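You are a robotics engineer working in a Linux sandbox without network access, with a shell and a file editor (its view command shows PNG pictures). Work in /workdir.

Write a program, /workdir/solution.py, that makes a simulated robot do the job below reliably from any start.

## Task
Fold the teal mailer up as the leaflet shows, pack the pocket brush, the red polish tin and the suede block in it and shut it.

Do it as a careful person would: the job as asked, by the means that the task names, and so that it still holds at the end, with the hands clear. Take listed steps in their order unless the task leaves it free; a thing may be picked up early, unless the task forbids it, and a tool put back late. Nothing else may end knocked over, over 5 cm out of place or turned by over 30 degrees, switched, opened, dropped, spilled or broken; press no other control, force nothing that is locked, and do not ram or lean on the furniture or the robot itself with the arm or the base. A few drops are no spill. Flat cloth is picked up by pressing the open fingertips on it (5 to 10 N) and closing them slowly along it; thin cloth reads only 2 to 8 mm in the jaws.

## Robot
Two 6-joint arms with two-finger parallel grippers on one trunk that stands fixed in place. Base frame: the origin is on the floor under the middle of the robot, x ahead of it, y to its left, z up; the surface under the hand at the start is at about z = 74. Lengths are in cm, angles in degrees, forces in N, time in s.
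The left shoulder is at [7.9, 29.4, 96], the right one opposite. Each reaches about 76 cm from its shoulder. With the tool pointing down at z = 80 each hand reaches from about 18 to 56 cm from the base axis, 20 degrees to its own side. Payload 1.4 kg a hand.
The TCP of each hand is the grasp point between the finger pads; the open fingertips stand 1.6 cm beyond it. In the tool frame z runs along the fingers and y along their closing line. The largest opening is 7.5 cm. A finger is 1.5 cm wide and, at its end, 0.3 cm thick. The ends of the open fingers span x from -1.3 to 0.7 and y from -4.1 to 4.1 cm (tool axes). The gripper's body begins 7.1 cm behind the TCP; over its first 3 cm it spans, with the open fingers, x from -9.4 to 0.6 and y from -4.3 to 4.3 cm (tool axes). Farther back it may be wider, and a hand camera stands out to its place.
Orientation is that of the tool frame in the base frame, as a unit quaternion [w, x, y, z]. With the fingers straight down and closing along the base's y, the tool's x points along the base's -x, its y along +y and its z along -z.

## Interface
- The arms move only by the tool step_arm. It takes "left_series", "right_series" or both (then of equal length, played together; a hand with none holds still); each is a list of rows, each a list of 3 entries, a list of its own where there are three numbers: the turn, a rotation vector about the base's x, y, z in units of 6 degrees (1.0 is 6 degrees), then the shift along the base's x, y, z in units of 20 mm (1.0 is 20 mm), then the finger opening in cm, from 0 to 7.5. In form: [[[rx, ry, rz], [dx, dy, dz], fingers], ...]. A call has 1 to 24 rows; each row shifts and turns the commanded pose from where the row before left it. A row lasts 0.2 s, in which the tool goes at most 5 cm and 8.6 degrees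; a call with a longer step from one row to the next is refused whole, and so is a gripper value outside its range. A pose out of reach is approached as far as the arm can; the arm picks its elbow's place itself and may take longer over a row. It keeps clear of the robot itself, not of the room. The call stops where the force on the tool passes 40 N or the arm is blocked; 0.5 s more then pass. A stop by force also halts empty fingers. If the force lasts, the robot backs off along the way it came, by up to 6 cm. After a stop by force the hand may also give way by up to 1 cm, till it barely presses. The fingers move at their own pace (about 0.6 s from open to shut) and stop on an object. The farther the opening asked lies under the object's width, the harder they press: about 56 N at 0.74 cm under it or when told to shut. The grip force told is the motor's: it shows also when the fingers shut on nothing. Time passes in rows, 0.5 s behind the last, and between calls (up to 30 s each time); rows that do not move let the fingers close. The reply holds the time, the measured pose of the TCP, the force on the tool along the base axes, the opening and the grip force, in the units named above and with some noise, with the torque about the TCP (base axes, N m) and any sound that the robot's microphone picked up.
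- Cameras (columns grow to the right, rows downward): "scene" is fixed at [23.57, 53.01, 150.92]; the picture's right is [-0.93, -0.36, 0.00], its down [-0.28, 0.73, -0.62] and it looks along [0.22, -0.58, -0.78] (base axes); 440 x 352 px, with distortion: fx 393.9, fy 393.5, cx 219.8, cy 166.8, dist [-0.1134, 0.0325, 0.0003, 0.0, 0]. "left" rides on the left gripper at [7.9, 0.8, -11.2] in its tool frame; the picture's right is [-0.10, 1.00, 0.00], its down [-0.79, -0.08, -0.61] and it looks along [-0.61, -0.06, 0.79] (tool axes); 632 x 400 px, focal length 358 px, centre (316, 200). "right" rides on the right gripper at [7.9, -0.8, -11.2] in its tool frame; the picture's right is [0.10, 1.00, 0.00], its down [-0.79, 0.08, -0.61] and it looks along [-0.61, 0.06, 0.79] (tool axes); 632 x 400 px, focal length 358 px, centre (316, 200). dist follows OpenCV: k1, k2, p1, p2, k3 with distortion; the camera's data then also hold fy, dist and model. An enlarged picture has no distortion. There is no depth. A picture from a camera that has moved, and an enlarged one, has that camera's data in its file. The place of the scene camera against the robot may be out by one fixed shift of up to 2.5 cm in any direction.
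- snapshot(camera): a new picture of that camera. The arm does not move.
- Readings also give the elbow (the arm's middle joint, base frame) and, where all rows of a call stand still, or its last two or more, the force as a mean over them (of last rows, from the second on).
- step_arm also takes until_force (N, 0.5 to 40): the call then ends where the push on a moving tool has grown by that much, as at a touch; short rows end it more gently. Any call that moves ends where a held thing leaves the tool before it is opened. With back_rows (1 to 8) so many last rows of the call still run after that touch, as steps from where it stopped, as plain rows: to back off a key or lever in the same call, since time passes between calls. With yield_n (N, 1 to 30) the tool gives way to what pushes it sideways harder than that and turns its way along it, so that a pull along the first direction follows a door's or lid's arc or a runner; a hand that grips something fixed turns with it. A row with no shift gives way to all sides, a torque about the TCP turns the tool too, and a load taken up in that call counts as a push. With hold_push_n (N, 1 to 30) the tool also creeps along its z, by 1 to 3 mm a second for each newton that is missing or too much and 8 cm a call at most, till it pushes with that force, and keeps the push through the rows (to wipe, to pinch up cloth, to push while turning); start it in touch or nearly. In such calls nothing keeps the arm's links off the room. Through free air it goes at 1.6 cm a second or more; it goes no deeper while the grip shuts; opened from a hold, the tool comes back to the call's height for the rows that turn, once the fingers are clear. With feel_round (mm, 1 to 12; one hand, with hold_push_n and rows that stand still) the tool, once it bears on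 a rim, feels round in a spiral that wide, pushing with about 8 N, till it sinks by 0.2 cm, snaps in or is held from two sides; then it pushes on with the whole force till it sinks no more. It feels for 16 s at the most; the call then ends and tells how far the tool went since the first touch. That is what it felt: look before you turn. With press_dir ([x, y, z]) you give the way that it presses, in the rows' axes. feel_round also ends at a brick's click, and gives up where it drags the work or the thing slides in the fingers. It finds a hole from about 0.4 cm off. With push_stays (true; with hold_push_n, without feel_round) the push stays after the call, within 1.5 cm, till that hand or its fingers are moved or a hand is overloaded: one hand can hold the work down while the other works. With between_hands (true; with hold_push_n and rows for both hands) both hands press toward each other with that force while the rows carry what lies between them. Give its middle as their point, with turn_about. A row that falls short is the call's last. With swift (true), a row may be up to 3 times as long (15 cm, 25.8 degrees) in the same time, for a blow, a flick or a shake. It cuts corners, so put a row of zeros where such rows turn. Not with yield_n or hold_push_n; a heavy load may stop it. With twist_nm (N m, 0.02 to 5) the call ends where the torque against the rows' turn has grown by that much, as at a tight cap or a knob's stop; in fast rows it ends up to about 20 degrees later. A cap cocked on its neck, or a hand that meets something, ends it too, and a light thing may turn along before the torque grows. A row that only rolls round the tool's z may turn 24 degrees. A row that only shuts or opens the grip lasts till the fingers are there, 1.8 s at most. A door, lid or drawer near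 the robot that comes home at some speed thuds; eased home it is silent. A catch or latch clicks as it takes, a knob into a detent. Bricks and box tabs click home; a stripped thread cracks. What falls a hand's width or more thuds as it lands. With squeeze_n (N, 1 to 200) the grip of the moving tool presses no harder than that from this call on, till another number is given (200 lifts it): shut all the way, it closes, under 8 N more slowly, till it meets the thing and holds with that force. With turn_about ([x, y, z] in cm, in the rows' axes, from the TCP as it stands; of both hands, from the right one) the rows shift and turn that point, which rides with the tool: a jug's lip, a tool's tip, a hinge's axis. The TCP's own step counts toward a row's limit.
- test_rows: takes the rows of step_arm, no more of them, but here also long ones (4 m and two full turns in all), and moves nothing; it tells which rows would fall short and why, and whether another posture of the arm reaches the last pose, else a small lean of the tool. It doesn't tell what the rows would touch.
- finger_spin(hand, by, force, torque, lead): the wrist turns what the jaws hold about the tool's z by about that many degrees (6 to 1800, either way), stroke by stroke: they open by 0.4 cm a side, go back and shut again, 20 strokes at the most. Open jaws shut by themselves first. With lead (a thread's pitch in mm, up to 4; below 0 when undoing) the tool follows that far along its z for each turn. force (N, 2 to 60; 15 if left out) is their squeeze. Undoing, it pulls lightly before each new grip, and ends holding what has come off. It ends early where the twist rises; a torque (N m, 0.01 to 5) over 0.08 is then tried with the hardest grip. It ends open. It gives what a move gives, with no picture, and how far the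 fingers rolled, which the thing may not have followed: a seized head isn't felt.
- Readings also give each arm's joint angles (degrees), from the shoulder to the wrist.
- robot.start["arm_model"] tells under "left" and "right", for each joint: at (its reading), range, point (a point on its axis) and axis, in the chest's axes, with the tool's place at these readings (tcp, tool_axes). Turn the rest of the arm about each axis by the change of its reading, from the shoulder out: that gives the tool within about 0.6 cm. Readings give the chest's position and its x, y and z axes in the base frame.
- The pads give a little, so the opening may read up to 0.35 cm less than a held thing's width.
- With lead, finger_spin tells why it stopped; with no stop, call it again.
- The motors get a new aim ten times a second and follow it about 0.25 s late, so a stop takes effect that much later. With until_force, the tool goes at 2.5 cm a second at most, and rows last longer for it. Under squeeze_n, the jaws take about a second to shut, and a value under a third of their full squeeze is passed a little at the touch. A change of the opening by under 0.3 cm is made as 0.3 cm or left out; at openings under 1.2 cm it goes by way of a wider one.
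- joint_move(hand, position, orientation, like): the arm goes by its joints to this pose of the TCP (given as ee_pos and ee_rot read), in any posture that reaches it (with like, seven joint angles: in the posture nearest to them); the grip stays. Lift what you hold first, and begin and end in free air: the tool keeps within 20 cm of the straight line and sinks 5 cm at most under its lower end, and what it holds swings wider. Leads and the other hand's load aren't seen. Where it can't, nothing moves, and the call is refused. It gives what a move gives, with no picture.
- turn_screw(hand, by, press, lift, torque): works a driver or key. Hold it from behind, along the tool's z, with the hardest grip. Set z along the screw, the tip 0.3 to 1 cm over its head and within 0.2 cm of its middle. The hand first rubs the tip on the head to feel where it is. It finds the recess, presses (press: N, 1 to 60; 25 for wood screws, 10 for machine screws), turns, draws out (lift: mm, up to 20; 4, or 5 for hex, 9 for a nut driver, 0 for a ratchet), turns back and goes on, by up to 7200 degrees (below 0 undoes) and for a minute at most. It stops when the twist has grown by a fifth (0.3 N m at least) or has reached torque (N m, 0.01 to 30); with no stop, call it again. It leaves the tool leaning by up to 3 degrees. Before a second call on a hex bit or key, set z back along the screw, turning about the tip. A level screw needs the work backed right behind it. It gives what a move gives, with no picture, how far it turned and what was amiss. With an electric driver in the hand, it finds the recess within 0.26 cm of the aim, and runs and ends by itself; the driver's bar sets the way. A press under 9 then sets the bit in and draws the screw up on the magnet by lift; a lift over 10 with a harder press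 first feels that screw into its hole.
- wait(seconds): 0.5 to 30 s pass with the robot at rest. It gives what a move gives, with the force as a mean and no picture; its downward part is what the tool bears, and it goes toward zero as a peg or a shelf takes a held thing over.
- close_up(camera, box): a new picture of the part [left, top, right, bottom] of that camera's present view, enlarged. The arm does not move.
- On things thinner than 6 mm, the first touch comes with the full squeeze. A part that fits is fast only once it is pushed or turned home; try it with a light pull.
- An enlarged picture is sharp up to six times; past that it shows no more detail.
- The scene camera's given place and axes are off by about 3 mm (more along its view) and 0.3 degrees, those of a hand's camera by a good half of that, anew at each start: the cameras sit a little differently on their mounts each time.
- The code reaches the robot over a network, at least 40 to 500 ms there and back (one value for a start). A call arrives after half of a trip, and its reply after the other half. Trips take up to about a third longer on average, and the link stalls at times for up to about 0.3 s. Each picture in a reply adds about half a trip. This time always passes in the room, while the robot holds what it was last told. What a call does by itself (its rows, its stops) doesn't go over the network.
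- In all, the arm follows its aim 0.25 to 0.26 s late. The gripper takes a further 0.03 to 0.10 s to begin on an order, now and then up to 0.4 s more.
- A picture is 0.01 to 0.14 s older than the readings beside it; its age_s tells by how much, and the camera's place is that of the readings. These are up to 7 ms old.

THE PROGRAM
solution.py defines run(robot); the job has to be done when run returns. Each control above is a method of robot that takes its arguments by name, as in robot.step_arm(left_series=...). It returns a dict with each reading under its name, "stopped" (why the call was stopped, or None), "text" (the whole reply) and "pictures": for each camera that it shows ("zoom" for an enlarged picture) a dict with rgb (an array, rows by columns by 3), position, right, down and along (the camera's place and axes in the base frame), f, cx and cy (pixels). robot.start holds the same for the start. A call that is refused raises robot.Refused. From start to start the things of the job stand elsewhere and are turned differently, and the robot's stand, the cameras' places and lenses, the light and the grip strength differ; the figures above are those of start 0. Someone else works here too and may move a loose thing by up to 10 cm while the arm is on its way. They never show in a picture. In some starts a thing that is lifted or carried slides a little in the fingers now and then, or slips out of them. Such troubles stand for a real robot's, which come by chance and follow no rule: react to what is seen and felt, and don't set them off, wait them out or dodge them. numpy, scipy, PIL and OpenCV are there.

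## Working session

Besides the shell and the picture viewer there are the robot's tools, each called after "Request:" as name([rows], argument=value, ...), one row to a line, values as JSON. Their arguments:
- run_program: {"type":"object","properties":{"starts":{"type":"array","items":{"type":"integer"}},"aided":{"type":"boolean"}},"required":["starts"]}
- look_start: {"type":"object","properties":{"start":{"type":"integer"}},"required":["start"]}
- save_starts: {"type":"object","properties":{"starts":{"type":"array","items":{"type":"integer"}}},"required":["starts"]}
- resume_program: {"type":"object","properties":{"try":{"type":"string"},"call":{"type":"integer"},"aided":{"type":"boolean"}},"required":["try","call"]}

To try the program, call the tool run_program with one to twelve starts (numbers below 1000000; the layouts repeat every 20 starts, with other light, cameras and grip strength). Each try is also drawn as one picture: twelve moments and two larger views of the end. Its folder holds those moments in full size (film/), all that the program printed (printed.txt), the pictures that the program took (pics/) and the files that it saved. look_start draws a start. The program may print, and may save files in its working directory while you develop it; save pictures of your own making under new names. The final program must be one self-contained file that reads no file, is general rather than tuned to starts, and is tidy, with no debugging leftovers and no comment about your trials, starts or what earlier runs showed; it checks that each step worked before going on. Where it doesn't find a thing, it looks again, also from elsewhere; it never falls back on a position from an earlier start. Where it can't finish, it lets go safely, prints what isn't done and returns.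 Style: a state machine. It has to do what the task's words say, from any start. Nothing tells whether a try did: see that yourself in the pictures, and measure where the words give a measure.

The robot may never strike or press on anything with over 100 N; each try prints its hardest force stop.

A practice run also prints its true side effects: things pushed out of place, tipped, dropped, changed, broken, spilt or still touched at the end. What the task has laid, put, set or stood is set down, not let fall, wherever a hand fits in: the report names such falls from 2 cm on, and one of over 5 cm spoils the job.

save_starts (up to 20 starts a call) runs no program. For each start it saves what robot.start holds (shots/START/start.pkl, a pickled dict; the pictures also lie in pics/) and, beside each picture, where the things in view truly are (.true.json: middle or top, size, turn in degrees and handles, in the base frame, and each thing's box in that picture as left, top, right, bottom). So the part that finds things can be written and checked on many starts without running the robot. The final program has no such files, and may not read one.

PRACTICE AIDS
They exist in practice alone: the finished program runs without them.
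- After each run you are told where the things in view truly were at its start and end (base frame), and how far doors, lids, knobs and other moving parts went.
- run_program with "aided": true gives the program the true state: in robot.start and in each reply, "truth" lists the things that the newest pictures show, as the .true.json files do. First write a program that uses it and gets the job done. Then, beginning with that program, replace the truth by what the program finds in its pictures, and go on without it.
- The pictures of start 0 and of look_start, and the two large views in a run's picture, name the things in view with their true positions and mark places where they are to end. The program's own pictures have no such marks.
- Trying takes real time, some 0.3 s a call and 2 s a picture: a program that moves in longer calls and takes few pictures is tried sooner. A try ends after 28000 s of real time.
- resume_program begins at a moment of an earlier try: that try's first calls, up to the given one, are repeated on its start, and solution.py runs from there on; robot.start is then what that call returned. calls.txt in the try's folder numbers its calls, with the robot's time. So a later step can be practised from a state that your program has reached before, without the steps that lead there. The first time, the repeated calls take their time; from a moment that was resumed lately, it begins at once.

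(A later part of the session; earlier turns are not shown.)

```bash
cd /workdir; cat dev/src/j_close.py; cat dev/src/k_job.py
```

```text
# ---------------------------------------------------------------- wings, tuck flap and lid

LID, WING_CREASE, WING = 9.39, 7.25, 4.37
WING_SET = 95  # a wing that leans in this much passes both the side wall and the things in the box


def lid_axes(mailer):
    """A point of the lid's crease, the direction up the lid and the direction in which it shuts."""
    slope = mailer['back'] - 90 + mailer['lid']
    return (vec(4.85 + 5.19 * cos(mailer['back']), 0, CARD / 2 + 5.19 * sin(mailer['back'])),
            vec(-sin(slope), 0, cos(slope)), vec(-cos(slope), 0, -sin(slope)))


def pinch_wing(bench, hand):
    """Pushes the wing round with one finger, the other behind the lid, and pinches it flat; it stays pinched."""
    (crease, up, inward), out, gap = lid_axes(bench.mailer), hand.side * Y, 3.3
    R = pointing(-out * sin(52) - up * cos(52), up)
    arc = Arc(crease + 5.4 * up + WING_CREASE * out - gap / 2 * inward, out, inward, 2.8, R, 0.0)
    pinch, wing = crease + 5.4 * up + 4.7 * out, part(hand.side, 'wing')

    def slip_off(bench, hand):
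        bench.go(hand, Stop(push=NO_PUSH), *(Stop(pinch + 0.4 * width * inward, opening=width)
                                             for width in (1.3, 2.5, 3.7, 5, 6.2, 6.2)), squeeze_n=FULL_SQUEEZE)
        bench.go(hand, Stop(pinch + 2.5 * inward + 9 * out + 3 * Z))
        bench.expect({wing: 92})

    bench.fly(hand, arc.place(-35) + 6 * out + 2 * Z, R, gap)
    bench.go(hand, Stop(arc.place(-35)))
    hand.finger = np.sign(R[:, 1] @ inward) * gap / 2
    bench.go(hand, *arc.stops(-35, 90, ramp([-10, 15], [0, 5]), step=16), pace=1)
    bench.go(hand, Stop(arc.place(90) - 2.3 * out, push=1.25 * arc.outward(215)), pace=0.8)
    hand.finger = 0.0
    bench.take_hold(hand, 'wing', slip_off)
    bench.go(hand, *(Stop(pinch + (width / 2 - 0.3) * inward, None, width, NO_PUSH) for width in (2.6, 1.9, 1.2)),
             Stop(pinch, opening=0), PAUSE, PAUSE, PAUSE, squeeze_n=12)
    bench.expect({wing: 172})


def nudge_wing(bench, hand, angle, outward):
    """Pushes the folded wing outward or inward to the angle, where its crease's friction then holds it."""
    (crease, up, inward), out = lid_axes(bench.mailer), hand.side * Y
    if outward:
        R, way = pointing(-inward * sin(50) - up * cos(50), out), out
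        end = crease + 5.4 * up + 3 * inward + (WING_CREASE + WING * cos(angle) - 0.68) * out
    else:
        R, way = pointing(-out * sin(52) - up * cos(52), up), -out
        end = crease + 5.4 * up + 3.7 * inward + (WING_CREASE + 3.7 * cos(angle) + 0.45) * out
    bench.fly(hand, end - 2 * way - 6 * R[:, 2], R, 0)
    bench.go(hand, Stop(end - 2 * way))
    bench.go(hand, Stop(end - 0.3 * way), Stop(end), PAUSE, PAUSE, Stop(end - 1.5 * way), pace=0.35)
    bench.go(hand, Stop(end - 2 * way - 7 * R[:, 2]))
    bench.expect({part(hand.side, 'wing'): WING_SET})


def hold_lid(bench, hand):
    """Holds lid and box by the wing on the hand's side, pinched flat."""
    if bench.holds_by(hand, 'wing'):
        return
    other = bench.other(hand)
    hold_wall(bench, other)
    pinch_wing(bench, hand)
    bench.release(other)
    bench.go(hand, PAUSE, Stop(push=-6 * Z), PAUSE, squeeze_n=20)
    bench.look(other, {'lid': (-5, 25)})


def fold_tuck(bench, hand):
    """Folds the tuck flap so far that it stays short of square: its spring then keeps the lid shut."""
    (crease, up, inward), out = lid_axes(bench.mailer), hand.side * Y
    arc = Arc(crease + LID * up + 2.5 * out, up, inward, 3.6, pointing(-out * sin(52) - Z * cos(52), -Z), 0.5)
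    bench.fly(hand, arc.place(-27) + 7 * out + 2 * Z, arc.R, 0)
    bench.go(hand, Stop(arc.place(-27)))
    bench.sweep(hand, arc, (-20, -2, 16, 34, 52, 70, 88, 104, 120), ramp([-10, 15], [0, 12]), gain=0.7, most=18)
    bench.go(hand, *arc.stops(120, 40, step=20), Stop(arc.place(25) + 7 * out + 4 * Z))
    bench.expect({'tuck': 66})


def shut_lid(bench, hand):
    """Steers the tuck flap in behind the front wall and presses the lid down; returns the lid's angle as felt."""
    reach, entry = 3.4, vec(-3.9, 0, 6.5)

    def straddle(on_lid, on_flap, push=NO_PUSH):
        fingers = np.cross(Y, unit(on_lid - on_flap))
        fingers *= -np.sign(fingers[2])
        return Stop((on_lid + on_flap) / 2, pointing(fingers * cos(20) - hand.side * Y * sin(20), hand.side * Y),
                    min(OPEN, np.linalg.norm(on_lid - on_flap)), push)

    def on_lid(angle, distance):
        crease, up, inward = lid_axes(bench.mailer.but({'lid': angle}))
        return crease + distance * up - 0.25 * inward

    def steering(share):
        on_flap = start + (entry - start) * share
        way = on_flap - crease
        tuck = np.degrees(np.arccos(np.clip((way @ way - LID ** 2 - reach ** 2) / (2 * LID * reach), -1, 1)))
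        slope = bearing([way[2], -way[0]]) - bearing([LID + reach * cos(tuck), reach * sin(tuck)])
        normal, rise = vec(cos(slope), 0, sin(slope)), np.clip(slope + tuck / 2 - 89, 10, 25)
        across = vec(cos(rise), 0, sin(rise))
        gap = (0.25 - way @ normal) / (across @ normal) + 1.2 * (1 - share) ** 2
        return straddle(on_flap + min(7, gap) * across, on_flap, -2 * share ** 0.5 * Z)

    def pressing(angle, push):
        return straddle(on_lid(angle, 6.5), on_lid(angle, 6.5) - vec(5 * cos(8), 0, -5 * sin(8)), push)

    crease, up, inward = lid_axes(bench.mailer)
    start = crease + LID * up + reach * (up * cos(bench.mailer['tuck']) + inward * sin(bench.mailer['tuck']))
    if bench.mailer['lid'] < 70:
        place, R, opening, _ = steering(0)
        bench.fly(hand, place + 5 * Z, R, opening)
        bench.go(hand, Stop(place + 0.5 * Z))
        bench.go(hand, *map(steering, np.linspace(0, 1, 9)), PAUSE, PAUSE, pace=0.7)
        for angle in (66, 73):
            bench.go(hand, straddle(on_lid(angle, 6), entry, -2 * Z), PAUSE, pace=0.5)
        bench.go(hand, straddle(on_lid(73, 6), on_lid(73, 6) - 5 * vec(cos(5), 0, sin(5)), -2 * Z), PAUSE, PAUSE)
    else:
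        bench.fly(hand, pressing(73, NO_PUSH).place + 5 * Z, *pressing(73, NO_PUSH)[1:3])
    bench.go(hand, pressing(73, -2 * Z))
    bench.go(hand, *(stop for angle in (80, 86, 91) for stop in (pressing(angle, -2 * Z), PAUSE)), pace=0.5)
    bench.go(hand, Stop(push=-7 * Z), PAUSE, PAUSE)
    reached = 91 - np.degrees(max(0, hand.pose[0][2] - hand.goal[0][2]) / 6.5)
    bench.go(hand, Stop(push=NO_PUSH), Stop(vec(-3, 0, 12)), pace=0.7)
    bench.expect({'lid': reached, 'tuck': 179 - reached, part(LEFT, 'wing'): 90, part(RIGHT, 'wing'): 90})
    return reached


# ---------------------------------------------------------------- the state machine

class GiveUp(Exception):
    """A step has failed too often."""


def ears(side):
    return [part(side, 'back ear'), part(side, 'front ear')]


def side_wall(side):
    return [part(side, name) for name in SIDE_WALL]


class Job:
    """Each state checks its own step: while that is not done it works on it, else it names the next state."""

    STEPS = ('laying the blank ready', 'raising front and back wall', 'folding the ears', 'locking the side walls',
             'packing the things', 'folding wings and tuck flap', 'shutting the lid')

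    def __init__(self, robot):
        self.bench = Bench(robot)
        self.state, self.step, self.tries = self.find_mailer, 0, Counter()
        self.unsure = {}  # crease -> range that it may stand in, till it has been seen again
        self.wings_to_set, self.wing_aims = [RIGHT, LEFT], dict.fromkeys((LEFT, RIGHT), WING_SET)
        self.upset = False

    def run(self):
        while self.state:
            try:
                if self.upset:
                    self.recover()
                self.state = self.state()
            except Setback as setback:
                print(f'Trying again: {setback}')
                self.upset = True

    def may_try(self, what, limit):
        self.tries[what] += 1
        return self.tries[what] <= limit

    def attempt(self, what, limit, unsure=None):
        if not self.may_try(what, limit):
            raise GiveUp(f'could not {what}')
        self.unsure.update(unsure or {})

    def check(self, hand, bearings=(50,)):
        """Sees what has come of the last moves."""
        self.bench.look(hand, self.unsure, bearings)
        self.unsure = {}

    def recover(self):
        """Lets go of everything and looks at the mailer anew."""
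        bench = self.bench
        self.attempt('recover', 25)
        self.clear_hands()
        if bench.table:
            try:
                self.check(bench.nearer_hand(), (30, 80))
            except Setback:
                find_again(bench, self.unsure)
        self.upset = False

    def clear_hands(self):
        bench = self.bench
        for hand in sorted(bench.hands.values(), key=bench.busy):
            with suppress(Setback):
                if hand in bench.loads:
                    put_down_load(bench, hand)
            bench.loads.pop(hand, None)
            with suppress(Setback):
                if hand in bench.holds:
                    bench.release(hand)
                elif hand.pose[0][2] < TABLE + 20:
                    bench.move(hand, Stop(opening=min(OPEN, max(hand.gap, 1.0)), push=NO_PUSH), squeeze_n=FULL_SQUEEZE)
                    bench.back_off(hand, 6, rise=1.0)
            with suppress(Setback):
                bench.home(hand)

    def note_locked(self, side):
        fixed = side_wall(side) + ears(side) + ['front', 'back']
        self.bench.locked.update(fixed)
        self.bench.expect(dict.fromkeys(fixed, 89.5))
        self.unsure = {name: limits for name, limits in self.unsure.items() if name not in fixed}

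    # states

    def find_mailer(self):
        self.attempt('find the flat mailer', 3)
        survey(self.bench)
        return self.clear_way

    def clear_way(self):
        bench = self.bench
        for thing in bench.things:
            if (not thing.pose or in_the_way(bench, thing)) and self.may_try(f'move the {thing.name} aside', 5):
                pictures = locate(bench, thing)
                if in_the_way(bench, thing):
                    put_aside(bench, thing, pictures)
                    locate(bench, thing)
                    self.check(bench.nearer_hand())
                return self.clear_way
        return self.loosen_creases if self.tries['calibrate'] else self.turn_blank

    def turn_blank(self):
        bench = self.bench
        if not lies_sideways(bench) and self.may_try('shove the blank', 10):
            shove_blank(bench)
            self.check(bench.nearer_hand())
            return self.turn_blank
        if self.may_try('calibrate', 3):
            calibrate_on_blank(bench, [])
        return self.clear_way

    def loosen_creases(self):
        bench, self.step = self.bench, 1
        mailer, front_hand = bench.mailer, bench.hands[-bench.lid_side]
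        if lid_end_height(mailer) > 3:
            return self.raise_walls
        free_hands(bench)
        if not lies_sideways(bench, slack=2.5) and mailer['front'] < 15 and self.may_try('shove the blank', 14):
            shove_blank(bench)
        elif mailer['front'] < 5:
            self.attempt('lift the front edge', 6, {'front': (0, 25)})
            loosen_front(bench)
        else:
            self.attempt('bend the back crease', 4, {'back': (0, 40), 'front': (0, 30)})
            loosen_back(bench)
        self.check(bench.other(front_hand) if bench.holds else front_hand, (20, 80))
        return self.loosen_creases

    def raise_walls(self):
        bench = self.bench
        lid_hand, front_hand = bench.hands[bench.lid_side], bench.hands[-bench.lid_side]
        if bench.mailer['back'] < 84 and self.may_try('raise the back wall', 3) or bench.mailer['back'] < 70:
            self.attempt('fold the back wall', 5, {'back': (10, 120), 'lid': (-10, 60),
                                                    **{part(side, 'back ear'): (-60, 10) for side in (LEFT, RIGHT)}})
            raise_back(bench)
            self.check(lid_hand, (20, 80))
        elif bench.mailer['front'] < 4:
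            self.attempt('lift the front edge', 8, {'front': (0, 25)})
            loosen_front(bench)
            self.check(front_hand, (20, 80))
        elif bench.mailer['front'] < 38 or abs(wrapped(bench.mailer['heading'])) > 40:
            self.attempt('raise the front wall', 4, {'front': (0, 95)})
            raise_front(bench)
            self.check(lid_hand, (20, 80))
        else:
            return self.fold_ears
        return self.raise_walls

    def fold_ears(self):
        bench, self.step = self.bench, 2
        for side, wall in itertools.product((-bench.lid_side, bench.lid_side), ('back', 'front')):
            ear = part(side, f'{wall} ear')
            if bench.mailer[part(side, 'outer')] < 30 and bench.mailer[ear] < 72 and self.tries[ear] < 4:
                hold_for(bench, side)
                self.tries[ear] += 1
                self.unsure.update({ear: (-50, 110)})
                fold_ear(bench, side, wall)
                self.check(bench.hands[side], (70,))
                return self.fold_ears
        return self.lock_side_walls

    def lock_side_walls(self):
        bench, self.step = self.bench, 3
        for side in (bench.lid_side, -bench.lid_side):
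            outer = part(side, 'outer')
            if outer in bench.locked:
                continue
            if bench.mailer[outer] > 80 and not self.may_try(f'press the {outer} wall home', 2):
                self.note_locked(side)
                continue
            rolled = bench.mailer[outer] > 30 and sum(bench.mailer[name] for name in side_wall(side)[1:]) > 45
            self.attempt(f'lock the {SIDE_NAME[side]} wall', 6)
            hold_for(bench, side)
            clicks = bench.body.clicks
            self.unsure.update({name: (0, 105) for name in side_wall(side)})
            (straddle_wall if rolled else roll_wall)(bench, side)
            lock_wall(bench, side)
            if bench.body.clicks > clicks:
                self.note_locked(side)
            self.check(bench.hands[side], (20, 80))
            return self.fold_ears
        return self.pack_things

    def pack_things(self):
        def lies_in_box(thing):
            return thing.pose and in_box(bench, thing.pose[0]) and thing.shows_in(pictures, bench.mailer)

        bench, self.step = self.bench, 4
        free_hands(bench)
        pictures = inspect_box(bench)
        bench.packed += [thing for thing in bench.things if thing not in bench.packed
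                         and lies_in_box(thing) and self.tries[f'straighten the {thing.name}'] >= 2]
        thing = next((thing for thing in bench.things if thing not in bench.packed), None)
        if not thing:
            return self.fold_flaps
        self.attempt(f'pack the {thing.name}', 8)
        if lies_in_box(thing):
            self.tries[f'straighten the {thing.name}'] += 1
        else:
            pictures = locate(bench, thing)
        grasp = packing_grasp(bench, thing, thing.pose)
        if grasp:
            pack(bench, thing, grasp, pictures)
        else:
            put_aside(bench, thing, pictures)
        return self.pack_things

    def fold_flaps(self):
        bench, self.step = self.bench, 5
        holder, worker = bench.hands[RIGHT], bench.hands[LEFT]
        if bench.mailer[part(LEFT, 'wing')] < 78 and self.may_try('fold the left wing', 3):
            hold_lid(bench, holder)
            self.unsure.update({part(LEFT, 'wing'): (0, 120)})
            pinch_wing(bench, worker)
            bench.release(worker)
        elif bench.mailer[part(RIGHT, 'wing')] < 78 and self.may_try('fold the right wing', 3):
            hold_lid(bench, holder)
        elif bench.mailer['tuck'] < 48 and self.may_try('fold the tuck flap', 3):
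            hold_lid(bench, holder)
            self.unsure.update({'tuck': (0, 100)})
            fold_tuck(bench, worker)
        elif bench.holds:
            self.unsure.update({part(RIGHT, 'wing'): (0, 120), 'lid': (-5, 30)})
            free_hands(bench)
        else:
            return self.shut
        self.check(worker, (25, 80))
        return self.fold_flaps

    def set_wings(self):
        """Each wing is best seen from across the box; what it missed by is made up for in the next nudge."""
        bench = self.bench
        side = self.wings_to_set[0]
        wing = part(side, 'wing')
        self.unsure.update({wing: (70, 120)})
        self.check(bench.hands[-side], (25, 60))
        miss = bench.mailer[wing] - WING_SET
        if abs(miss) < 3.5 or not self.may_try(f'set the {wing}', 5):
            self.wings_to_set.pop(0)
            return self.shut
        if self.tries[f'set the {wing}'] > 1:
            self.wing_aims[side] -= np.clip(miss, -5, 5)
        nudge_wing(bench, bench.hands[side], self.wing_aims[side], outward=miss > 0)
        return self.set_wings

    def shut(self):
        bench, self.step = self.bench, 6
        if bench.mailer['lid'] > 86:
            self.clear_hands()
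            return None
        if self.wings_to_set and bench.mailer['lid'] < 45:
            return self.set_wings
        self.attempt('shut the lid', 4, {'lid': (0, 95), 'tuck': (30, 120)})
        self.wings_to_set = [RIGHT, LEFT]
        hand = bench.hands[LEFT if bench.mailer['y'] > -3 else RIGHT]
        bench.home(bench.other(hand))
        felt = shut_lid(bench, hand)
        self.check(hand, (15, 85))
        bench.expect({'lid': min(felt, bench.mailer['lid'])})
        return self.shut


def run(robot):
    job = Job(robot)
    try:
        job.run()
        print('The mailer is folded, packed and shut.')
    except GiveUp as reason:
        job.clear_hands()
        print(f'Stopped: {reason}. Not done: {", ".join(Job.STEPS[job.step:])}.')
```

```bash
cd /workdir; cat dev/src/a_base.py; cat dev/src/f_bench.py
```

```text
"""Folds the teal mailer, packs brush, tin and block in it and shuts it.

Lengths are in cm and angles in degrees. A pose is (place, rotation matrix); a hand's place is the
point between its fingertips. The mailer's frame stands in the middle of its floor, with x toward
the lid and z up.
"""
import itertools
from collections import Counter, namedtuple
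from contextlib import suppress

import cv2
import numpy as np
from scipy.ndimage import distance_transform_edt, map_coordinates
from scipy.optimize import least_squares, minimize
from scipy.spatial import cKDTree
from scipy.spatial.distance import cdist
from scipy.spatial.transform import Rotation

TABLE = 74.0
LEFT, RIGHT = 1, -1
SIDE_NAME = {LEFT: 'left', RIGHT: 'right'}
X, Y, Z = np.eye(3)


class Setback(Exception):
    """A step did not work."""


class Halted(Setback):
    """The robot stopped short of what it was told."""


# ---------------------------------------------------------------- geometry

def sin(angle):
    return np.sin(np.radians(angle))


def cos(angle):
    return np.cos(np.radians(angle))


def bearing(vector):
    return np.degrees(np.arctan2(vector[1], vector[0]))


def wrapped(angle):
    return (angle + 180) % 360 - 180


def vec(*coordinates):
    return np.array(coordinates, float)


def level(angle):
    """The level direction with this bearing."""
    return vec(cos(angle), sin(angle), 0)


def unit(vector):
    return np.asarray(vector, float) / np.linalg.norm(vector)


def turn(vector):
    """Rotation matrix of a rotation vector."""
    return cv2.Rodrigues(np.radians(np.asarray(vector, float)))[0]


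def turn_between(start, end):
    """Rotation vector that takes one orientation to another."""
    return Rotation.from_matrix(end @ start.T).as_rotvec(degrees=True)


def pointing(fingers, camera):
    """Orientation of a hand whose fingers point one way and whose camera stands out the other."""
    z = unit(fingers)
    x = unit(camera - z * (z @ camera))
    return np.column_stack([x, np.cross(z, x), z])


def slanted(toward, angle, camera):
    """Orientation of a hand that points down with its wrist leaning one way by the angle."""
    return pointing(-toward * sin(angle) - Z * cos(angle), camera)


def leaning(along_x, along_y, camera):
    """Orientation of a hand that points down with its wrist leaning toward x and y by these angles."""
    return pointing(-np.array([sin(along_x) / cos(along_x), sin(along_y) / cos(along_y), 1]), camera)


# ---------------------------------------------------------------- arms

FINGERTIP = np.array([0, 0, 1.6])
WRIST_TO_TCP = np.array([4.4, 0, 16.64])
FLANGE = np.array([[0, 0, 1], [0, 1, 0], [-1, 0, 0]], float)
JOINT_LOW = np.array([-148, -88, 2, -88, 2, -118.0])
JOINT_HIGH = np.array([173, 118, 175, 88, 178, 118.0])
JOINT_PLAY = np.array([0.27, 0.85, 0.47, 0.35, 0.42, 0.41])
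JOINT_STIFFNESS = np.radians([80, 80, 80, 12, 11, 10]) * 100  # N cm a degree
OPEN = 7.5
NO_PUSH = np.zeros(3)
FULL_SQUEEZE = 200

# A stop on a hand's way; what is left out stays as it was. The push is the force to exert there.
Stop = namedtuple('Stop', 'place R opening push', defaults=[None] * 4)
PAUSE = Stop()


def shoulder(side):
    return np.array([6.0, 30.0 * side, 96.0])


def arm_chain(side, q):
    """Elbow, forearm's end, wrist, TCP and tool orientation at these joint angles."""
    R = turn(-side * q[0] * Z)
    place = shoulder(side) + R @ [2, 0, 0]
    R = R @ turn(q[1] * Y)
    elbow = place + R @ [0, 0, 26.4]
    R = R @ turn((q[2] - 90) * Y)
    forearm = elbow + R @ [24.5, 0, 6]
    R = R @ turn(q[3] * Y)
    wrist = forearm + R @ [7.4, 0, 0]
    R = R @ turn(side * (q[4] - 90) * Z) @ turn(-side * q[5] * X) @ FLANGE
    return elbow, forearm, wrist, wrist + R @ WRIST_TO_TCP, R


def arm_joints(side, tcp, R):
    """Joint angles that give this pose of the TCP, or None where it is out of reach."""
    wrist = tcp - R @ WRIST_TO_TCP - shoulder(side)
    swing = bearing(wrist)
    M = turn(-swing * Z) @ R @ FLANGE.T
    yaw = np.degrees(np.arcsin(np.clip(M[1, 0], -1, 1)))
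    pitch = (bearing([M[0, 0], -M[2, 0]]) + 90) % 360 - 90
    roll = bearing(((turn(pitch * Y) @ turn(yaw * Z)).T @ M)[1:, 1])
    out, up = np.hypot(*wrist[:2]) - 2 - 7.4 * cos(pitch), wrist[2] + 7.4 * sin(pitch)
    upper, lower = 26.4, np.hypot(24.5, 6)
    stretch = (out ** 2 + up ** 2 - upper ** 2 - lower ** 2) / (2 * upper * lower)
    if abs(stretch) > 1:
        return None
    bend = np.degrees(np.arccos(stretch))
    lift = bearing([up, out]) - bearing([upper + lower * cos(bend), lower * sin(bend)])
    elbow = bend + bearing([24.5, 6])
    return np.array([-side * swing, lift, elbow, pitch - lift - elbow + 90, 90 + side * yaw, -side * roll])


class Hand:
    """One arm: what it reads, what it was told, and by how much its readings are off."""

    def __init__(self, side, reply):
        self.side, self.name = side, SIDE_NAME[side]
        self.errors = np.zeros(15)  # joint zeros, shoulder's shift and turn, camera's turn
        self.finger = 0.0  # where on the closing line pushes act
        self.adrift = False  # whether a stop has left it unsure what the arm was last told
        self.read(reply)
        self.rest()
        self.opening = min(self.gap, OPEN)

    def read(self, reply):
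        rotation = Rotation.from_quat(np.roll(reply[f'{self.name}_ee_rot'], -1)).as_matrix()
        self.reading = np.array(reply[f'{self.name}_ee_pos'], float), rotation
        self.posture = [float(angle) for angle in reply[f'{self.name}_joint angles']]
        self.q = arm_joints(self.side, *self.reading)
        if self.q is None:
            self.q = np.delete(self.posture, 2)
        self.gap = float(reply[f'{self.name}_finger_gap'])
        self.force = np.array(reply[f'{self.name}_contact_force'], float)

    def rest(self):
        """Takes the arm's present place as its aim."""
        self.aim, self.told, self.play, self.push = self.q.copy(), self.reading, np.zeros(6), NO_PUSH

    def pose_at(self, q, errors=None):
        errors = self.errors if errors is None else errors
        *_, tcp, R = arm_chain(self.side, q + errors[:6])
        lean, root = turn(errors[9:12]), shoulder(self.side)
        return root + errors[6:9] + lean @ (tcp + R @ FINGERTIP - root), lean @ R

    def joints_for(self, place, R, margin=1.0):
        """Readings at which the fingertips truly have this pose, or None."""
        back, root = turn(-self.errors[9:12]), shoulder(self.side)
        q = arm_joints(self.side, root + back @ (place - R @ FINGERTIP - root - self.errors[6:9]), back @ R)
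        if q is None:
            return None
        q -= self.errors[:6]
        return q if np.all(q > JOINT_LOW + margin) and np.all(q < JOINT_HIGH - margin) else None

    def joints_near(self, place, R, q):
        """Like joints_for, but at a joint's end the hand may lean a little otherwise; q lies close by."""
        def miss(angles):
            reached, reached_R = self.pose_at(angles)
            return np.append(100 * (reached - place), turn_between(R, reached_R))

        exact = self.joints_for(place, R)
        if exact is not None:
            return exact
        low, high = np.maximum(JOINT_LOW + 1, [-180, -180, 18, -180, -180, -180]), JOINT_HIGH - 1
        near = least_squares(miss, np.clip(q, low, high), bounds=(low, high), xtol=1e-4)
        if np.linalg.norm(near.fun) > 12:
            raise Setback(f'the {self.name} hand does not reach {np.round(place)}')
        return near.x

    @property
    def pose(self):
        return self.pose_at(self.q)

    @property
    def goal(self):
        return self.pose_at(self.aim)

    def levers(self, q, finger=0.0):
        """How far a fingertip moves for a radian of each joint; finger is its place on the closing line."""
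        def tip(angles):
            place, R = self.pose_at(angles)
            return place + finger * R[:, 1]
        return np.array([tip(q + 0.01 * step) - tip(q) for step in np.eye(6)]) / np.radians(0.01)

    @property
    def felt(self):
        """The force that the fingertip exerts, from how far the joints lag behind what they were told."""
        told = arm_joints(self.side, *self.told)
        lag = (self.aim if told is None else told) - self.q
        levers = self.levers(self.q, self.finger) / (JOINT_STIFFNESS * JOINT_PLAY)[:, None]
        return np.linalg.lstsq(levers, lag / JOINT_PLAY, rcond=None)[0]

    def order(self, q, push):
        """The pose to ask for so that the arm gets to q, led by as much as its joints stick and give."""
        give = self.levers(q, self.finger) @ push / JOINT_STIFFNESS if push.any() else 0
        return arm_chain(self.side, np.clip(q + self.play + give, JOINT_LOW + 0.5, JOINT_HIGH - 0.5))[3:]

    def row(self, q, opening, push):
        """The row of step_arm for these joint angles; what is too long for one row is left for the next."""
        self.play = np.clip(self.play + 8 * (q - self.aim), -JOINT_PLAY, JOINT_PLAY)
        tcp, R = self.order(q, push)
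        shift, twist = tcp - self.told[0], turn_between(self.told[1], R)
        share = 1 / max(1, np.linalg.norm(shift) / 4.9, np.linalg.norm(twist) / 8.4)
        self.told = self.told[0] + shift * share, turn(twist * share) @ self.told[1]
        self.aim, self.opening, self.push = q, opening, push
        return [list(twist * share / 6), list(shift * share / 2), float(opening)]

    def line(self, stops, pace, swivel=6.0):
        """(joints, opening, push) for each row of a straight way through the stops."""
        q, (place, R), opening, push, way = self.aim, self.goal, self.opening, self.push, []
        for stop in stops:
            end, end_R, opening, end_push = (old if new is None else new
                                             for old, new in zip((place, R, opening, push), stop))
            twist = turn_between(R, end_R)
            count = max(np.linalg.norm(end - place) / pace, np.linalg.norm(twist) / swivel)
            count = max(1, int(np.ceil(max(count, np.linalg.norm(end_push - push) / 3) - 0.05)))
            for share in np.arange(1, count + 1) / count:
                q = self.joints_near(place + (end - place) * share, turn(twist * share) @ R, q)
                way.append((q, opening, push + (end_push - push) * share))
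            place, R, push = end, end_R, end_push
        return way

    def swing(self, ends, opening):
        """Like line, but straight in the joints from one set of angles to the next: for free air."""
        way = []
        for start, end in zip([self.aim] + ends, ends):
            poses = [self.pose_at(q) for q in np.linspace(start, end, 9)]
            count = 8 * max(max(np.linalg.norm(b[0] - a[0]) / 3.2, np.linalg.norm(turn_between(a[1], b[1])) / 6.4)
                            for a, b in zip(poses, poses[1:]))
            way += [(q, opening, NO_PUSH) for q in np.linspace(start, end, 2 + int(count))[1:]]
        return way

    def compliance(self, direction):
        """By how much the fingertip gives way to a newton along the direction."""
        levers = self.levers(self.q, self.finger) @ direction
        return levers @ np.radians(levers / JOINT_STIFFNESS)


class Body:
    """Both arms."""

    def __init__(self, robot):
        self.robot = robot
        self.hands = {side: Hand(side, robot.start) for side in (LEFT, RIGHT)}
        self.clicks = 0

    def play(self, ways, **options):
        """Plays the ways of one or both hands together."""
        length = max(map(len, ways.values()))
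        for first in range(0, length, 24):
            series = {f'{hand.name}_series': [hand.row(*way[min(i, len(way) - 1)])
                                              for i in range(first, min(first + 24, length))]
                      for hand, way in ways.items()}
            try:
                reply = self.robot.step_arm(**series, **options)
            except self.robot.Refused as refusal:
                self.halt(refusal)
            self.clicks += 'click' in str(reply.get('heard'))
            for hand in self.hands.values():
                hand.read(reply)
            stopped = reply['stopped'] or next((reply[key] for key in reply if 'out of reach' in key), None)
            if stopped:
                self.halt(stopped)

    def halt(self, reason):
        for hand in self.hands.values():
            hand.rest()
            hand.adrift = True
        raise Halted(str(reason))

    def anchor(self, hand):
        """Tells the arm outright, in free air, the pose that the rows should have added up to."""
        with suppress(self.robot.Refused):
            hand.read(self.robot.joint_move(hand=hand.name, position=hand.told[0].tolist(), like=hand.posture,
                                            orientation=np.roll(Rotation.from_matrix(hand.told[1]).as_quat(), 1).tolist()))
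            hand.adrift = False


# ---------------------------------------------------------------- moving about and looking

GAZE = unit([-0.42, 0, 0.91])  # in tool axes: the middle of the part of a picture that the fingers leave free
WANTED_ROOM = 2.5
NO_POINTS = np.zeros((0, 3))

# How a hand holds the mailer: by which part, where the mailer then lay, and the function that lets go.
Hold = namedtuple('Hold', 'part mailer release')


def ramp(angles, values):
    return lambda angle: np.interp(angle, angles, values)


def value_at(angle, value):
    return value(angle) if callable(value) else value


def lowest_corner(R, opening=0.0):
    """How far the fingers reach below the hand's place."""
    return abs(R[2, 0]) * 0.6 + abs(R[2, 1]) * (opening / 2 + 0.25)


class Arc(namedtuple('Arc', 'hinge start quarter radius R behind')):
    """The way of a fingertip that pushes a panel round its crease, from the start toward the quarter turn."""

    def outward(self, angle):
        return self.start * cos(angle) + self.quarter * sin(angle)

    def place(self, angle):
        return self.hinge + self.outward(angle) * value_at(angle, self.radius) - self.behind * self.outward(angle + 90)

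    def stops(self, first, last, moment=0.0, inward=0.0, step=8):
        return [Stop(self.place(angle), value_at(angle, self.R), None,
                     value_at(angle, moment) / value_at(angle, self.radius) * self.outward(angle + 90)
                     - value_at(angle, inward) * self.outward(angle))
                for angle in np.linspace(first, last, 2 + int(abs(last - first) / (step + 0.1)))[1:]]


class Bench:
    """The robot at its table, with what it knows of the mailer and the things."""

    def __init__(self, robot):
        self.robot, self.body = robot, Body(robot)
        self.hands = self.body.hands
        self.cameras = {hand: Camera(hand, robot.start['pictures'][hand.name]) for hand in self.hands.values()}
        self.things, self.packed = things_to_pack(), []
        self.mailer = self.table = None
        self.series = []  # of sightings of the flat blank
        self.lid_side = LEFT  # where the lid points while the first walls go up
        self.locked = set()  # creases that can move no more
        self.holds = {}  # hand -> Hold
        self.loads = {}  # hand -> (thing, its pose in the hand's frame)

    def other(self, hand):
        return self.hands[-hand.side]

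    def nearer_hand(self):
        return self.hands[LEFT if self.mailer['y'] > 0 else RIGHT]

    def busy(self, hand):
        return hand in self.holds or hand in self.loads

    def expect(self, folds):
        self.mailer = self.mailer.but(folds)

    # moves in the mailer's frame

    def placed(self, hand, stop):
        mailer = self.holds[hand].mailer if hand in self.holds else self.mailer
        place, R, opening, push = stop
        return Stop(None if place is None else mailer.at(place), None if R is None else mailer.axes @ R,
                    opening, None if push is None else mailer.axes @ push)

    def move(self, hand, *stops, pace=2.0, **options):
        """Straight through stops given in the base frame."""
        self.body.play({hand: hand.line(stops, pace)}, **options)

    def go(self, hand, *stops, pace=2.0, **options):
        """Straight through stops given in the mailer's frame."""
        self.move(hand, *(self.placed(hand, stop) for stop in stops), pace=pace, **options)

    def fly(self, hand, place, R, opening):
        """Through free air to a pose given in the mailer's frame."""
        hand.finger = 0.0
        self.travel(hand, *self.placed(hand, Stop(place, R))[:2], opening)

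    def back_off(self, hand, distance, rise=0.0):
        place, R = hand.goal
        self.move(hand, Stop(push=NO_PUSH), Stop(place + rise * Z), Stop(place + rise * Z - distance * R[:, 2]))

    def sweep(self, hand, arc, angles, moment, gain=0.4, most=14.0):
        """Pushes a panel along the arc, leg by leg; where the finger lags, it pushes harder and goes on from there."""
        more = 0.0
        for first, last in zip(angles, angles[1:]):
            for _ in range(4):
                self.go(hand, *arc.stops(first, last, lambda angle: max(0, value_at(angle, moment) + more)), pace=1.5)
                ahead, radius = self.mailer.axes @ arc.outward(last + 90), value_at(last, arc.radius)
                lag = (hand.goal[0] - hand.pose[0]) @ ahead
                usual = value_at(last, moment)
                more = np.clip(more + gain * lag / hand.compliance(ahead) * radius, -0.4 * usual, most)
                if lag < 0.5 + 0.06 * radius or more == most:
                    break
                first = last - np.degrees((lag - 0.3) / radius)

    # ways through free air

    def surroundings(self, *left_out):
        """Like obstacles, but without the other arm and without the things named."""
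        things = [thing.points() for thing in self.things if thing.pose and thing not in left_out]
        return NO_POINTS, self.mailer.raised_points() if self.mailer else NO_POINTS, np.vstack(things + [NO_POINTS])

    def obstacles(self, hand):
        other = self.other(hand)
        return (arm_balls(other, other.aim, other.opening),
                *self.surroundings(*(thing for thing, _ in self.loads.values()))[1:])

    def rooms(self, hand, q, opening, obstacles):
        """Room to the other arm, the card, the things, the stand, the table and what stands behind it."""
        balls = arm_balls(hand, q, opening)
        if hand in self.loads:
            (thing, held), (place, R) = self.loads[hand], hand.pose_at(q)
            corners = place + thing.points(held)[::3] @ R.T
            balls = np.vstack([balls, np.pad(corners, ((0, 0), (0, 1)))])
        arm, card, things = obstacles
        return np.array([room_between(balls, arm) - 1, room_between(balls, card), room_between(balls, things) + 1,
                         room_to_stand(balls), room_to_table(balls), self.table.room(balls) if self.table else 9.0])

    def detours(self, hand, q):
        """Lists of joint angles to pass on leaving q or on coming to it, the plainest first."""
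        place, R = hand.pose_at(q)
        out = hand.side * Y
        shifts = (6 * Z, -7 * R[:, 2], 9 * out, 7 * Z + 9 * out, 13 * Z, 5 * Z - 7 * X, 13 * Z + 13 * out)
        return [[]] + [[via] for via in (hand.joints_for(place + shift, R) for shift in shifts) if via is not None]

    def travel(self, hand, place, R, opening):
        """Takes the hand through free air to the pose."""
        end, other = hand.joints_near(place, R, hand.aim), self.other(hand)
        if not self.busy(other) and self.rooms(hand, end, opening, self.obstacles(hand))[0] < 2 * WANTED_ROOM:
            self.home(other)
        self.body.play({hand: self.clear_way(hand, end, opening)})
        if hand.adrift and hand not in self.loads:
            self.body.anchor(hand)

    def clear_way(self, hand, end, opening):
        """A way to these joint angles that keeps clear of everything."""
        obstacles = self.obstacles(hand)
        wanted = np.minimum(WANTED_ROOM, np.minimum(self.rooms(hand, hand.aim, hand.opening, obstacles),
                                                    self.rooms(hand, end, opening, obstacles)) - 0.3)
        best = None
        pairs = sorted(itertools.product(enumerate(self.detours(hand, hand.aim)), enumerate(self.detours(hand, end))),
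                       key=lambda pair: pair[0][0] + pair[1][0])
        for middle in ([], [hand.joints_for(*home_pose(hand))]):
            for (_, leaving), (_, coming) in pairs:
                way = hand.swing(leaving, hand.opening)
                way += hand.swing(leaving + middle + coming + [end], opening)[len(way):]
                rooms = np.min([self.rooms(hand, q, gap, obstacles) for q, gap, _ in way], axis=0)
                want = np.maximum(0, wanted - rooms)
                cost = want @ want + 0.01 * len(way)
                if best is None or cost < best[0]:
                    best = cost, way, want, rooms
                if not want.any():
                    return way
            if best[2].max() < 1:
                break
        _, way, want, rooms = best
        if np.any((want > 0.5) & (rooms < 0)):
            raise Setback(f'no clear way for the {hand.name} hand')
        return way

    def home(self, hand):
        place, R = home_pose(hand)
        if np.linalg.norm(hand.goal[0] - place) > 1:
            self.travel(hand, place, R, hand.opening)

    # holding the mailer

    def take_hold(self, hand, held_part, release):
        self.holds[hand] = Hold(held_part, self.mailer, release)

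    def holds_by(self, hand, held_part):
        return hand in self.holds and self.holds[hand].part == held_part

    def release(self, hand):
        if hand in self.holds:
            try:
                self.holds[hand].release(self, hand)
            finally:
                del self.holds[hand]

    # looking

    def picture(self, hand):
        other = self.other(hand)
        shot = self.robot.snapshot(camera=hand.name)['pictures'][hand.name]
        return Picture(self.cameras[hand], shot, hand.gap, arm_balls(other, other.q, other.gap))

    def viewpoint(self, hand, target, R, distance):
        """The pose with this orientation from which the camera sees the target, or None if it is not to be had."""
        place = target - R @ (distance * GAZE + self.cameras[hand].mount)
        q = hand.joints_for(place, R, margin=4)
        if q is None or joint_room(q) < 4:
            return None
        rooms = self.rooms(hand, q, OPEN, self.obstacles(hand))
        return (place, R) if rooms[0 if self.busy(self.other(hand)) else 1:].min() > WANTED_ROOM else None

    def views(self, hand, target, distance, bearings, leans=(15, 25, 5, 35)):
        """Pictures of the target, one from each bearing (0 is the robot's side, 90 the hand's own) that can be had."""
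        for angle in bearings:
            out = level(180 - hand.side * angle)
            poses = (self.viewpoint(hand, target, slanted(out, lean, out), distance + more)
                     for more in (0, 5) for lean in leans)
            pose = next(filter(None, poses), None)
            if pose:
                self.travel(hand, *pose, OPEN)
                yield self.picture(hand)

    def look(self, hand, ranges=None, bearings=(50,)):
        """Brings the mailer's place and folds up to date; ranges tells which creases may stand how far off."""
        points = self.mailer.points()
        middle = (points.min(axis=0) + points.max(axis=0)) / 2
        distance = 31 + 0.5 * (middle[2] - TABLE) + 0.2 * np.ptp(points, axis=0).max()
        spare = [angle for angle in (60, 25, 90, 0) if min(abs(angle - np.array(bearings))) > 12]
        pictures = []
        for picture in self.views(hand, middle, distance, [*bearings, *spare]):
            pictures.append(picture)
            if len(pictures) >= len(bearings) and self.follow(pictures[-2:], ranges or {}):
                return
        if not (pictures and self.follow(pictures[-1:], ranges or {})):
            raise Setback('the mailer does not look as it should')

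    def follow(self, pictures, ranges):
        """Fits the mailer to the pictures; tells whether it fits."""
        loose = [name for name in CREASES if self.mailer[name] and name not in self.locked]
        fits = []
        for turns in (None, range(-12, 13, 4), range(-90, 91, 6)):
            start = aligned(pictures[-1], aligned(pictures[-1], self.mailer, turns), (0,)) if turns else self.mailer
            fit = tracked(pictures, start, ranges, loose)
            fits.append((*match(pictures, fit), fit))
            if fits[-1][0] > 15 and fits[-1][1] > 0.85:
                break
        length, share, fit = max(fits, key=lambda entry: entry[0] * entry[1])
        if length > 15 and share > 0.65:
            self.mailer = fit
        return self.mailer is fit


def home_pose(hand):
    return vec(32, 34 * hand.side, 94), pointing(-Z, -X)
```

```bash
cd /workdir; cat dev/lidtest.py; cat dev/lid2d.py | head -120
```

```text
exec(open('/workdir/dev/lib.py').read())
import importlib.util as iu; sp=iu.spec_from_file_location('l','/workdir/dev/lid2d.py'); l2=iu.module_from_spec(sp); sp.loader.exec_module(l2)
class FH: side=1; pose=goal=(np.zeros(3),None); finger=0
class FB:
    def __init__(s,m): s.mailer=Mailer(m); s.rows=[]; s.cur=None; s.k=0
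    def expect(s,f): s.mailer=s.mailer.but(f)
    def add(s,p,R,o,f,tag): 
        y=R[:,1]*np.sign(R[0,1]); s.rows.append((p[0],p[2],bearing([y[0],y[2]]),o,f[0],f[2],tag))
    def fly(s,h,p,R,o):
        if s.cur: s.go(h,Stop(s.cur[0]+4*Z,push=NO_PUSH),Stop(p+4*Z,R,o),PAUSE,PAUSE,PAUSE,Stop(p),pace=1); return
        s.cur=[p,R,o,NO_PUSH]; s.add(*s.cur,'')
    def go(s,h,*stops,pace=2,**kw):
        s.k+=1
        for j,st in enumerate(stops):
            new=[a if b is None else b for a,b in zip(s.cur,st)]; tw=turn_between(s.cur[1],new[1])
            n=max(1,int(np.ceil(max(np.linalg.norm(new[0]-s.cur[0])/min(pace,.7),np.linalg.norm(tw)/6,np.linalg.norm(new[3]-s.cur[3])/3)-.05)))
            for i in range(1,n+1):
                u=i/n; s.add(s.cur[0]+(new[0]-s.cur[0])*u,turn(tw*u)@s.cur[1],new[2],s.cur[3]+(new[3]-s.cur[3])*u,'%d.%d'%(s.k,j) if i==n else '')
            s.cur=new
        s.rows+= [s.rows[-1][:6]+('',)]*2
def rows_of(fn,L=0,T=66):
    b=FB({'back':90,'lid':L,'tuck':T}); fn(b,FH()); return b.rows
def grid(fn,L=0,T=66,e=.5,**kw):
    rows=rows_of(fn,L,T)
    for ez in (e,0,-e):
        print(' | '.join('%s L%3.0f X%4.1f r%.1f in%4.1f z%3.0f'%('ok' if r['ok'] else '--',r['L'],r['X'],r['reach'],r['entry'] or -9,r['tip']) for r in (l2.sim(rows,ex,ez,L=L,T=T,**kw) for ex in (-e,0,e))))
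import numpy as np, math
from math import sin as S, cos as C, radians as Rd, hypot
def seg(p,q,r,s):
    best=None
    for a,(b,c),flip in ((p,(r,s),0),(q,(r,s),0),(r,(p,q),1),(s,(p,q),1)):
        dx,dz=c[0]-b[0],c[1]-b[1]; t=max(0,min(1,((a[0]-b[0])*dx+(a[1]-b[1])*dz)/(dx*dx+dz*dz)))
        x,z=b[0]+t*dx,b[1]+t*dz; d=hypot(a[0]-x,a[1]-z)
        if best is None or d<best[0]: best=(d,a,(x,z)) if not flip else (d,(x,z),a)
    return best  # dist, point on first, point on second
def sim(rows,ex=0,ez=0,L=0,T=66,ML=13,MT=12,mu=.6,W=1.3,Lmax=0,show=False,eg=0):
    """rows: (a,z,rise,gap,pa,pz,tag)"""
    L=float(L);T=float(T);X=0.; hx,hz=rows[0][0]+ex,rows[0][1]+ez; gap=rows[0][3]; aimg=gap
    fr={}; fL=fT=fX=fh=0.; Lrest=0.6*max(0,Lmax-13); Trest=58.; kT=MT/75; fT=-kT*(T-Trest); N=130; prev=rows[0]; tip=0; out=[]; reach=0; maxreach=0
    old={}; entry=None
    for row in rows:
        if abs(row[3]-aimg)>=.2: aimg=row[3] if abs(row[3]-aimg)>=.3 else aimg+math.copysign(.3,row[3]-aimg)
        for i in range(N):
            u=(i+1)/N; ca,cz,rise,_,pa,pz=[prev[k]+(row[k]-prev[k])*u for k in range(6)]; ca+=ex; cz+=ez
            gap+=max(-1.2/N,min(1.2/N,aimg-gap))
            ph=Rd(rise+2.8*(hx-ca-pa/1.6)); ac=(C(ph),S(ph)); up=(-S(ph),C(ph)); g=(gap+eg)/2+.15
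            H=(4.85+X,5.27); A=(H[0]-9.39*S(Rd(L)),H[1]+9.39*C(Rd(L))); E=(A[0]-4.67*S(Rd(L+T)),A[1]+4.67*C(Rd(L+T)))
            if entry is None and E[1]<5.4: entry=E[0]-X+4.7
            QL=QT=QX=Fx=Fz=0.; mom=0; Nz=W
            bodies=[]
            for sg in (1,-1):
                p=(hx+sg*g*ac[0]-.05*up[0],hz+sg*g*ac[1]-.05*up[1]); bodies.append((sg,p,(p[0]+7*up[0],p[1]+7*up[1]),.23,mu))
            bodies.append((0,(X-4.85,5.16),(X-4.85,0),.16,.3))
            for sg,p,q,rad,m in bodies:
                for k,(r,s) in enumerate(((H,A),(A,E))):
                    d,c1,c2=seg(p,q,r,s); key=(sg,k)
                    if d>=rad: fr[key]=0; continue
                    n=((c2[0]-c1[0])/d,(c2[1]-c1[1])/d); Nn=60*(rad-d); t=(-n[1],n[0])
                    dL,dT,dX,dhx,dhz=old.get('v',(0,)*5)
                    v=(dX-(c2[1]-H[1])*dL-k*(c2[1]-A[1])*dT-(dhx if sg else dX), (c2[0]-H[0])*dL+k*(c2[0]-A[0])*dT-(dhz if sg else 0))
                    f=fr.get(key,0)-40*(v[0]*t[0]+v[1]*t[1]); f=max(-m*Nn,min(m*Nn,f)); fr[key]=f
                    F=(Nn*n[0]+f*t[0],Nn*n[1]+f*t[1])
                    QL+=(c2[0]-H[0])*F[1]-(c2[1]-H[1])*F[0]; QT+=k*((c2[0]-A[0])*F[1]-(c2[1]-A[1])*F[0])
                    if sg: QX+=F[0]; Fx-=F[0]; Fz-=F[1]; Nz-=F[1]; mom+=(c2[0]-X)*F[1]-c2[1]*F[0]
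                    if sg==-1 and k: reach=hypot(c2[0]-A[0],c2[1]-A[1]); maxreach=max(maxreach,reach)
            Lmax=max(Lmax,L); kL=ML/max(13,.4*Lmax+7.8); Lrest=.6*max(0,Lmax-13); Trest=max(Trest,T-75)
            def dry(q,f): return 0 if abs(q)<f else q-math.copysign(f,q)
            dL=dry(QL-kL*(L-Lrest)-60*max(0,L-91),1.2)/9000; dT=dry(QT-kT*(T-Trest),1.3)/2200; dX=dry(QX,.5*max(Nz,0))/200
            dhx=dry(Fx+pa+1.6*(ca-hx),.25)/200; dhz=(Fz+pz+8*(cz-hz))/200
            L+=math.degrees(dL); T+=math.degrees(dT); X+=dX; hx+=dhx; hz+=dhz; old['v']=(dL,dT,dX,dhx,dhz)
            if Nz>.1: tip=max(tip,abs(mom/Nz))
            else: tip=99
        prev=row
        if show and row[6]: print(row[6],'L%.0f T%.0f X%.1f e[%.1f %.1f] F[%.1f %.1f] reach%.1f g%.1f zmp%.1f'%(L,T,X,hx-ca,hz-cz,-Fx,-Fz,reach,gap,tip))
    return dict(L=L,T=T,X=X,tip=tip,reach=maxreach,ok=L>80 and E[0]>X-4.85,entry=entry,Tmax=Trest+75)
```

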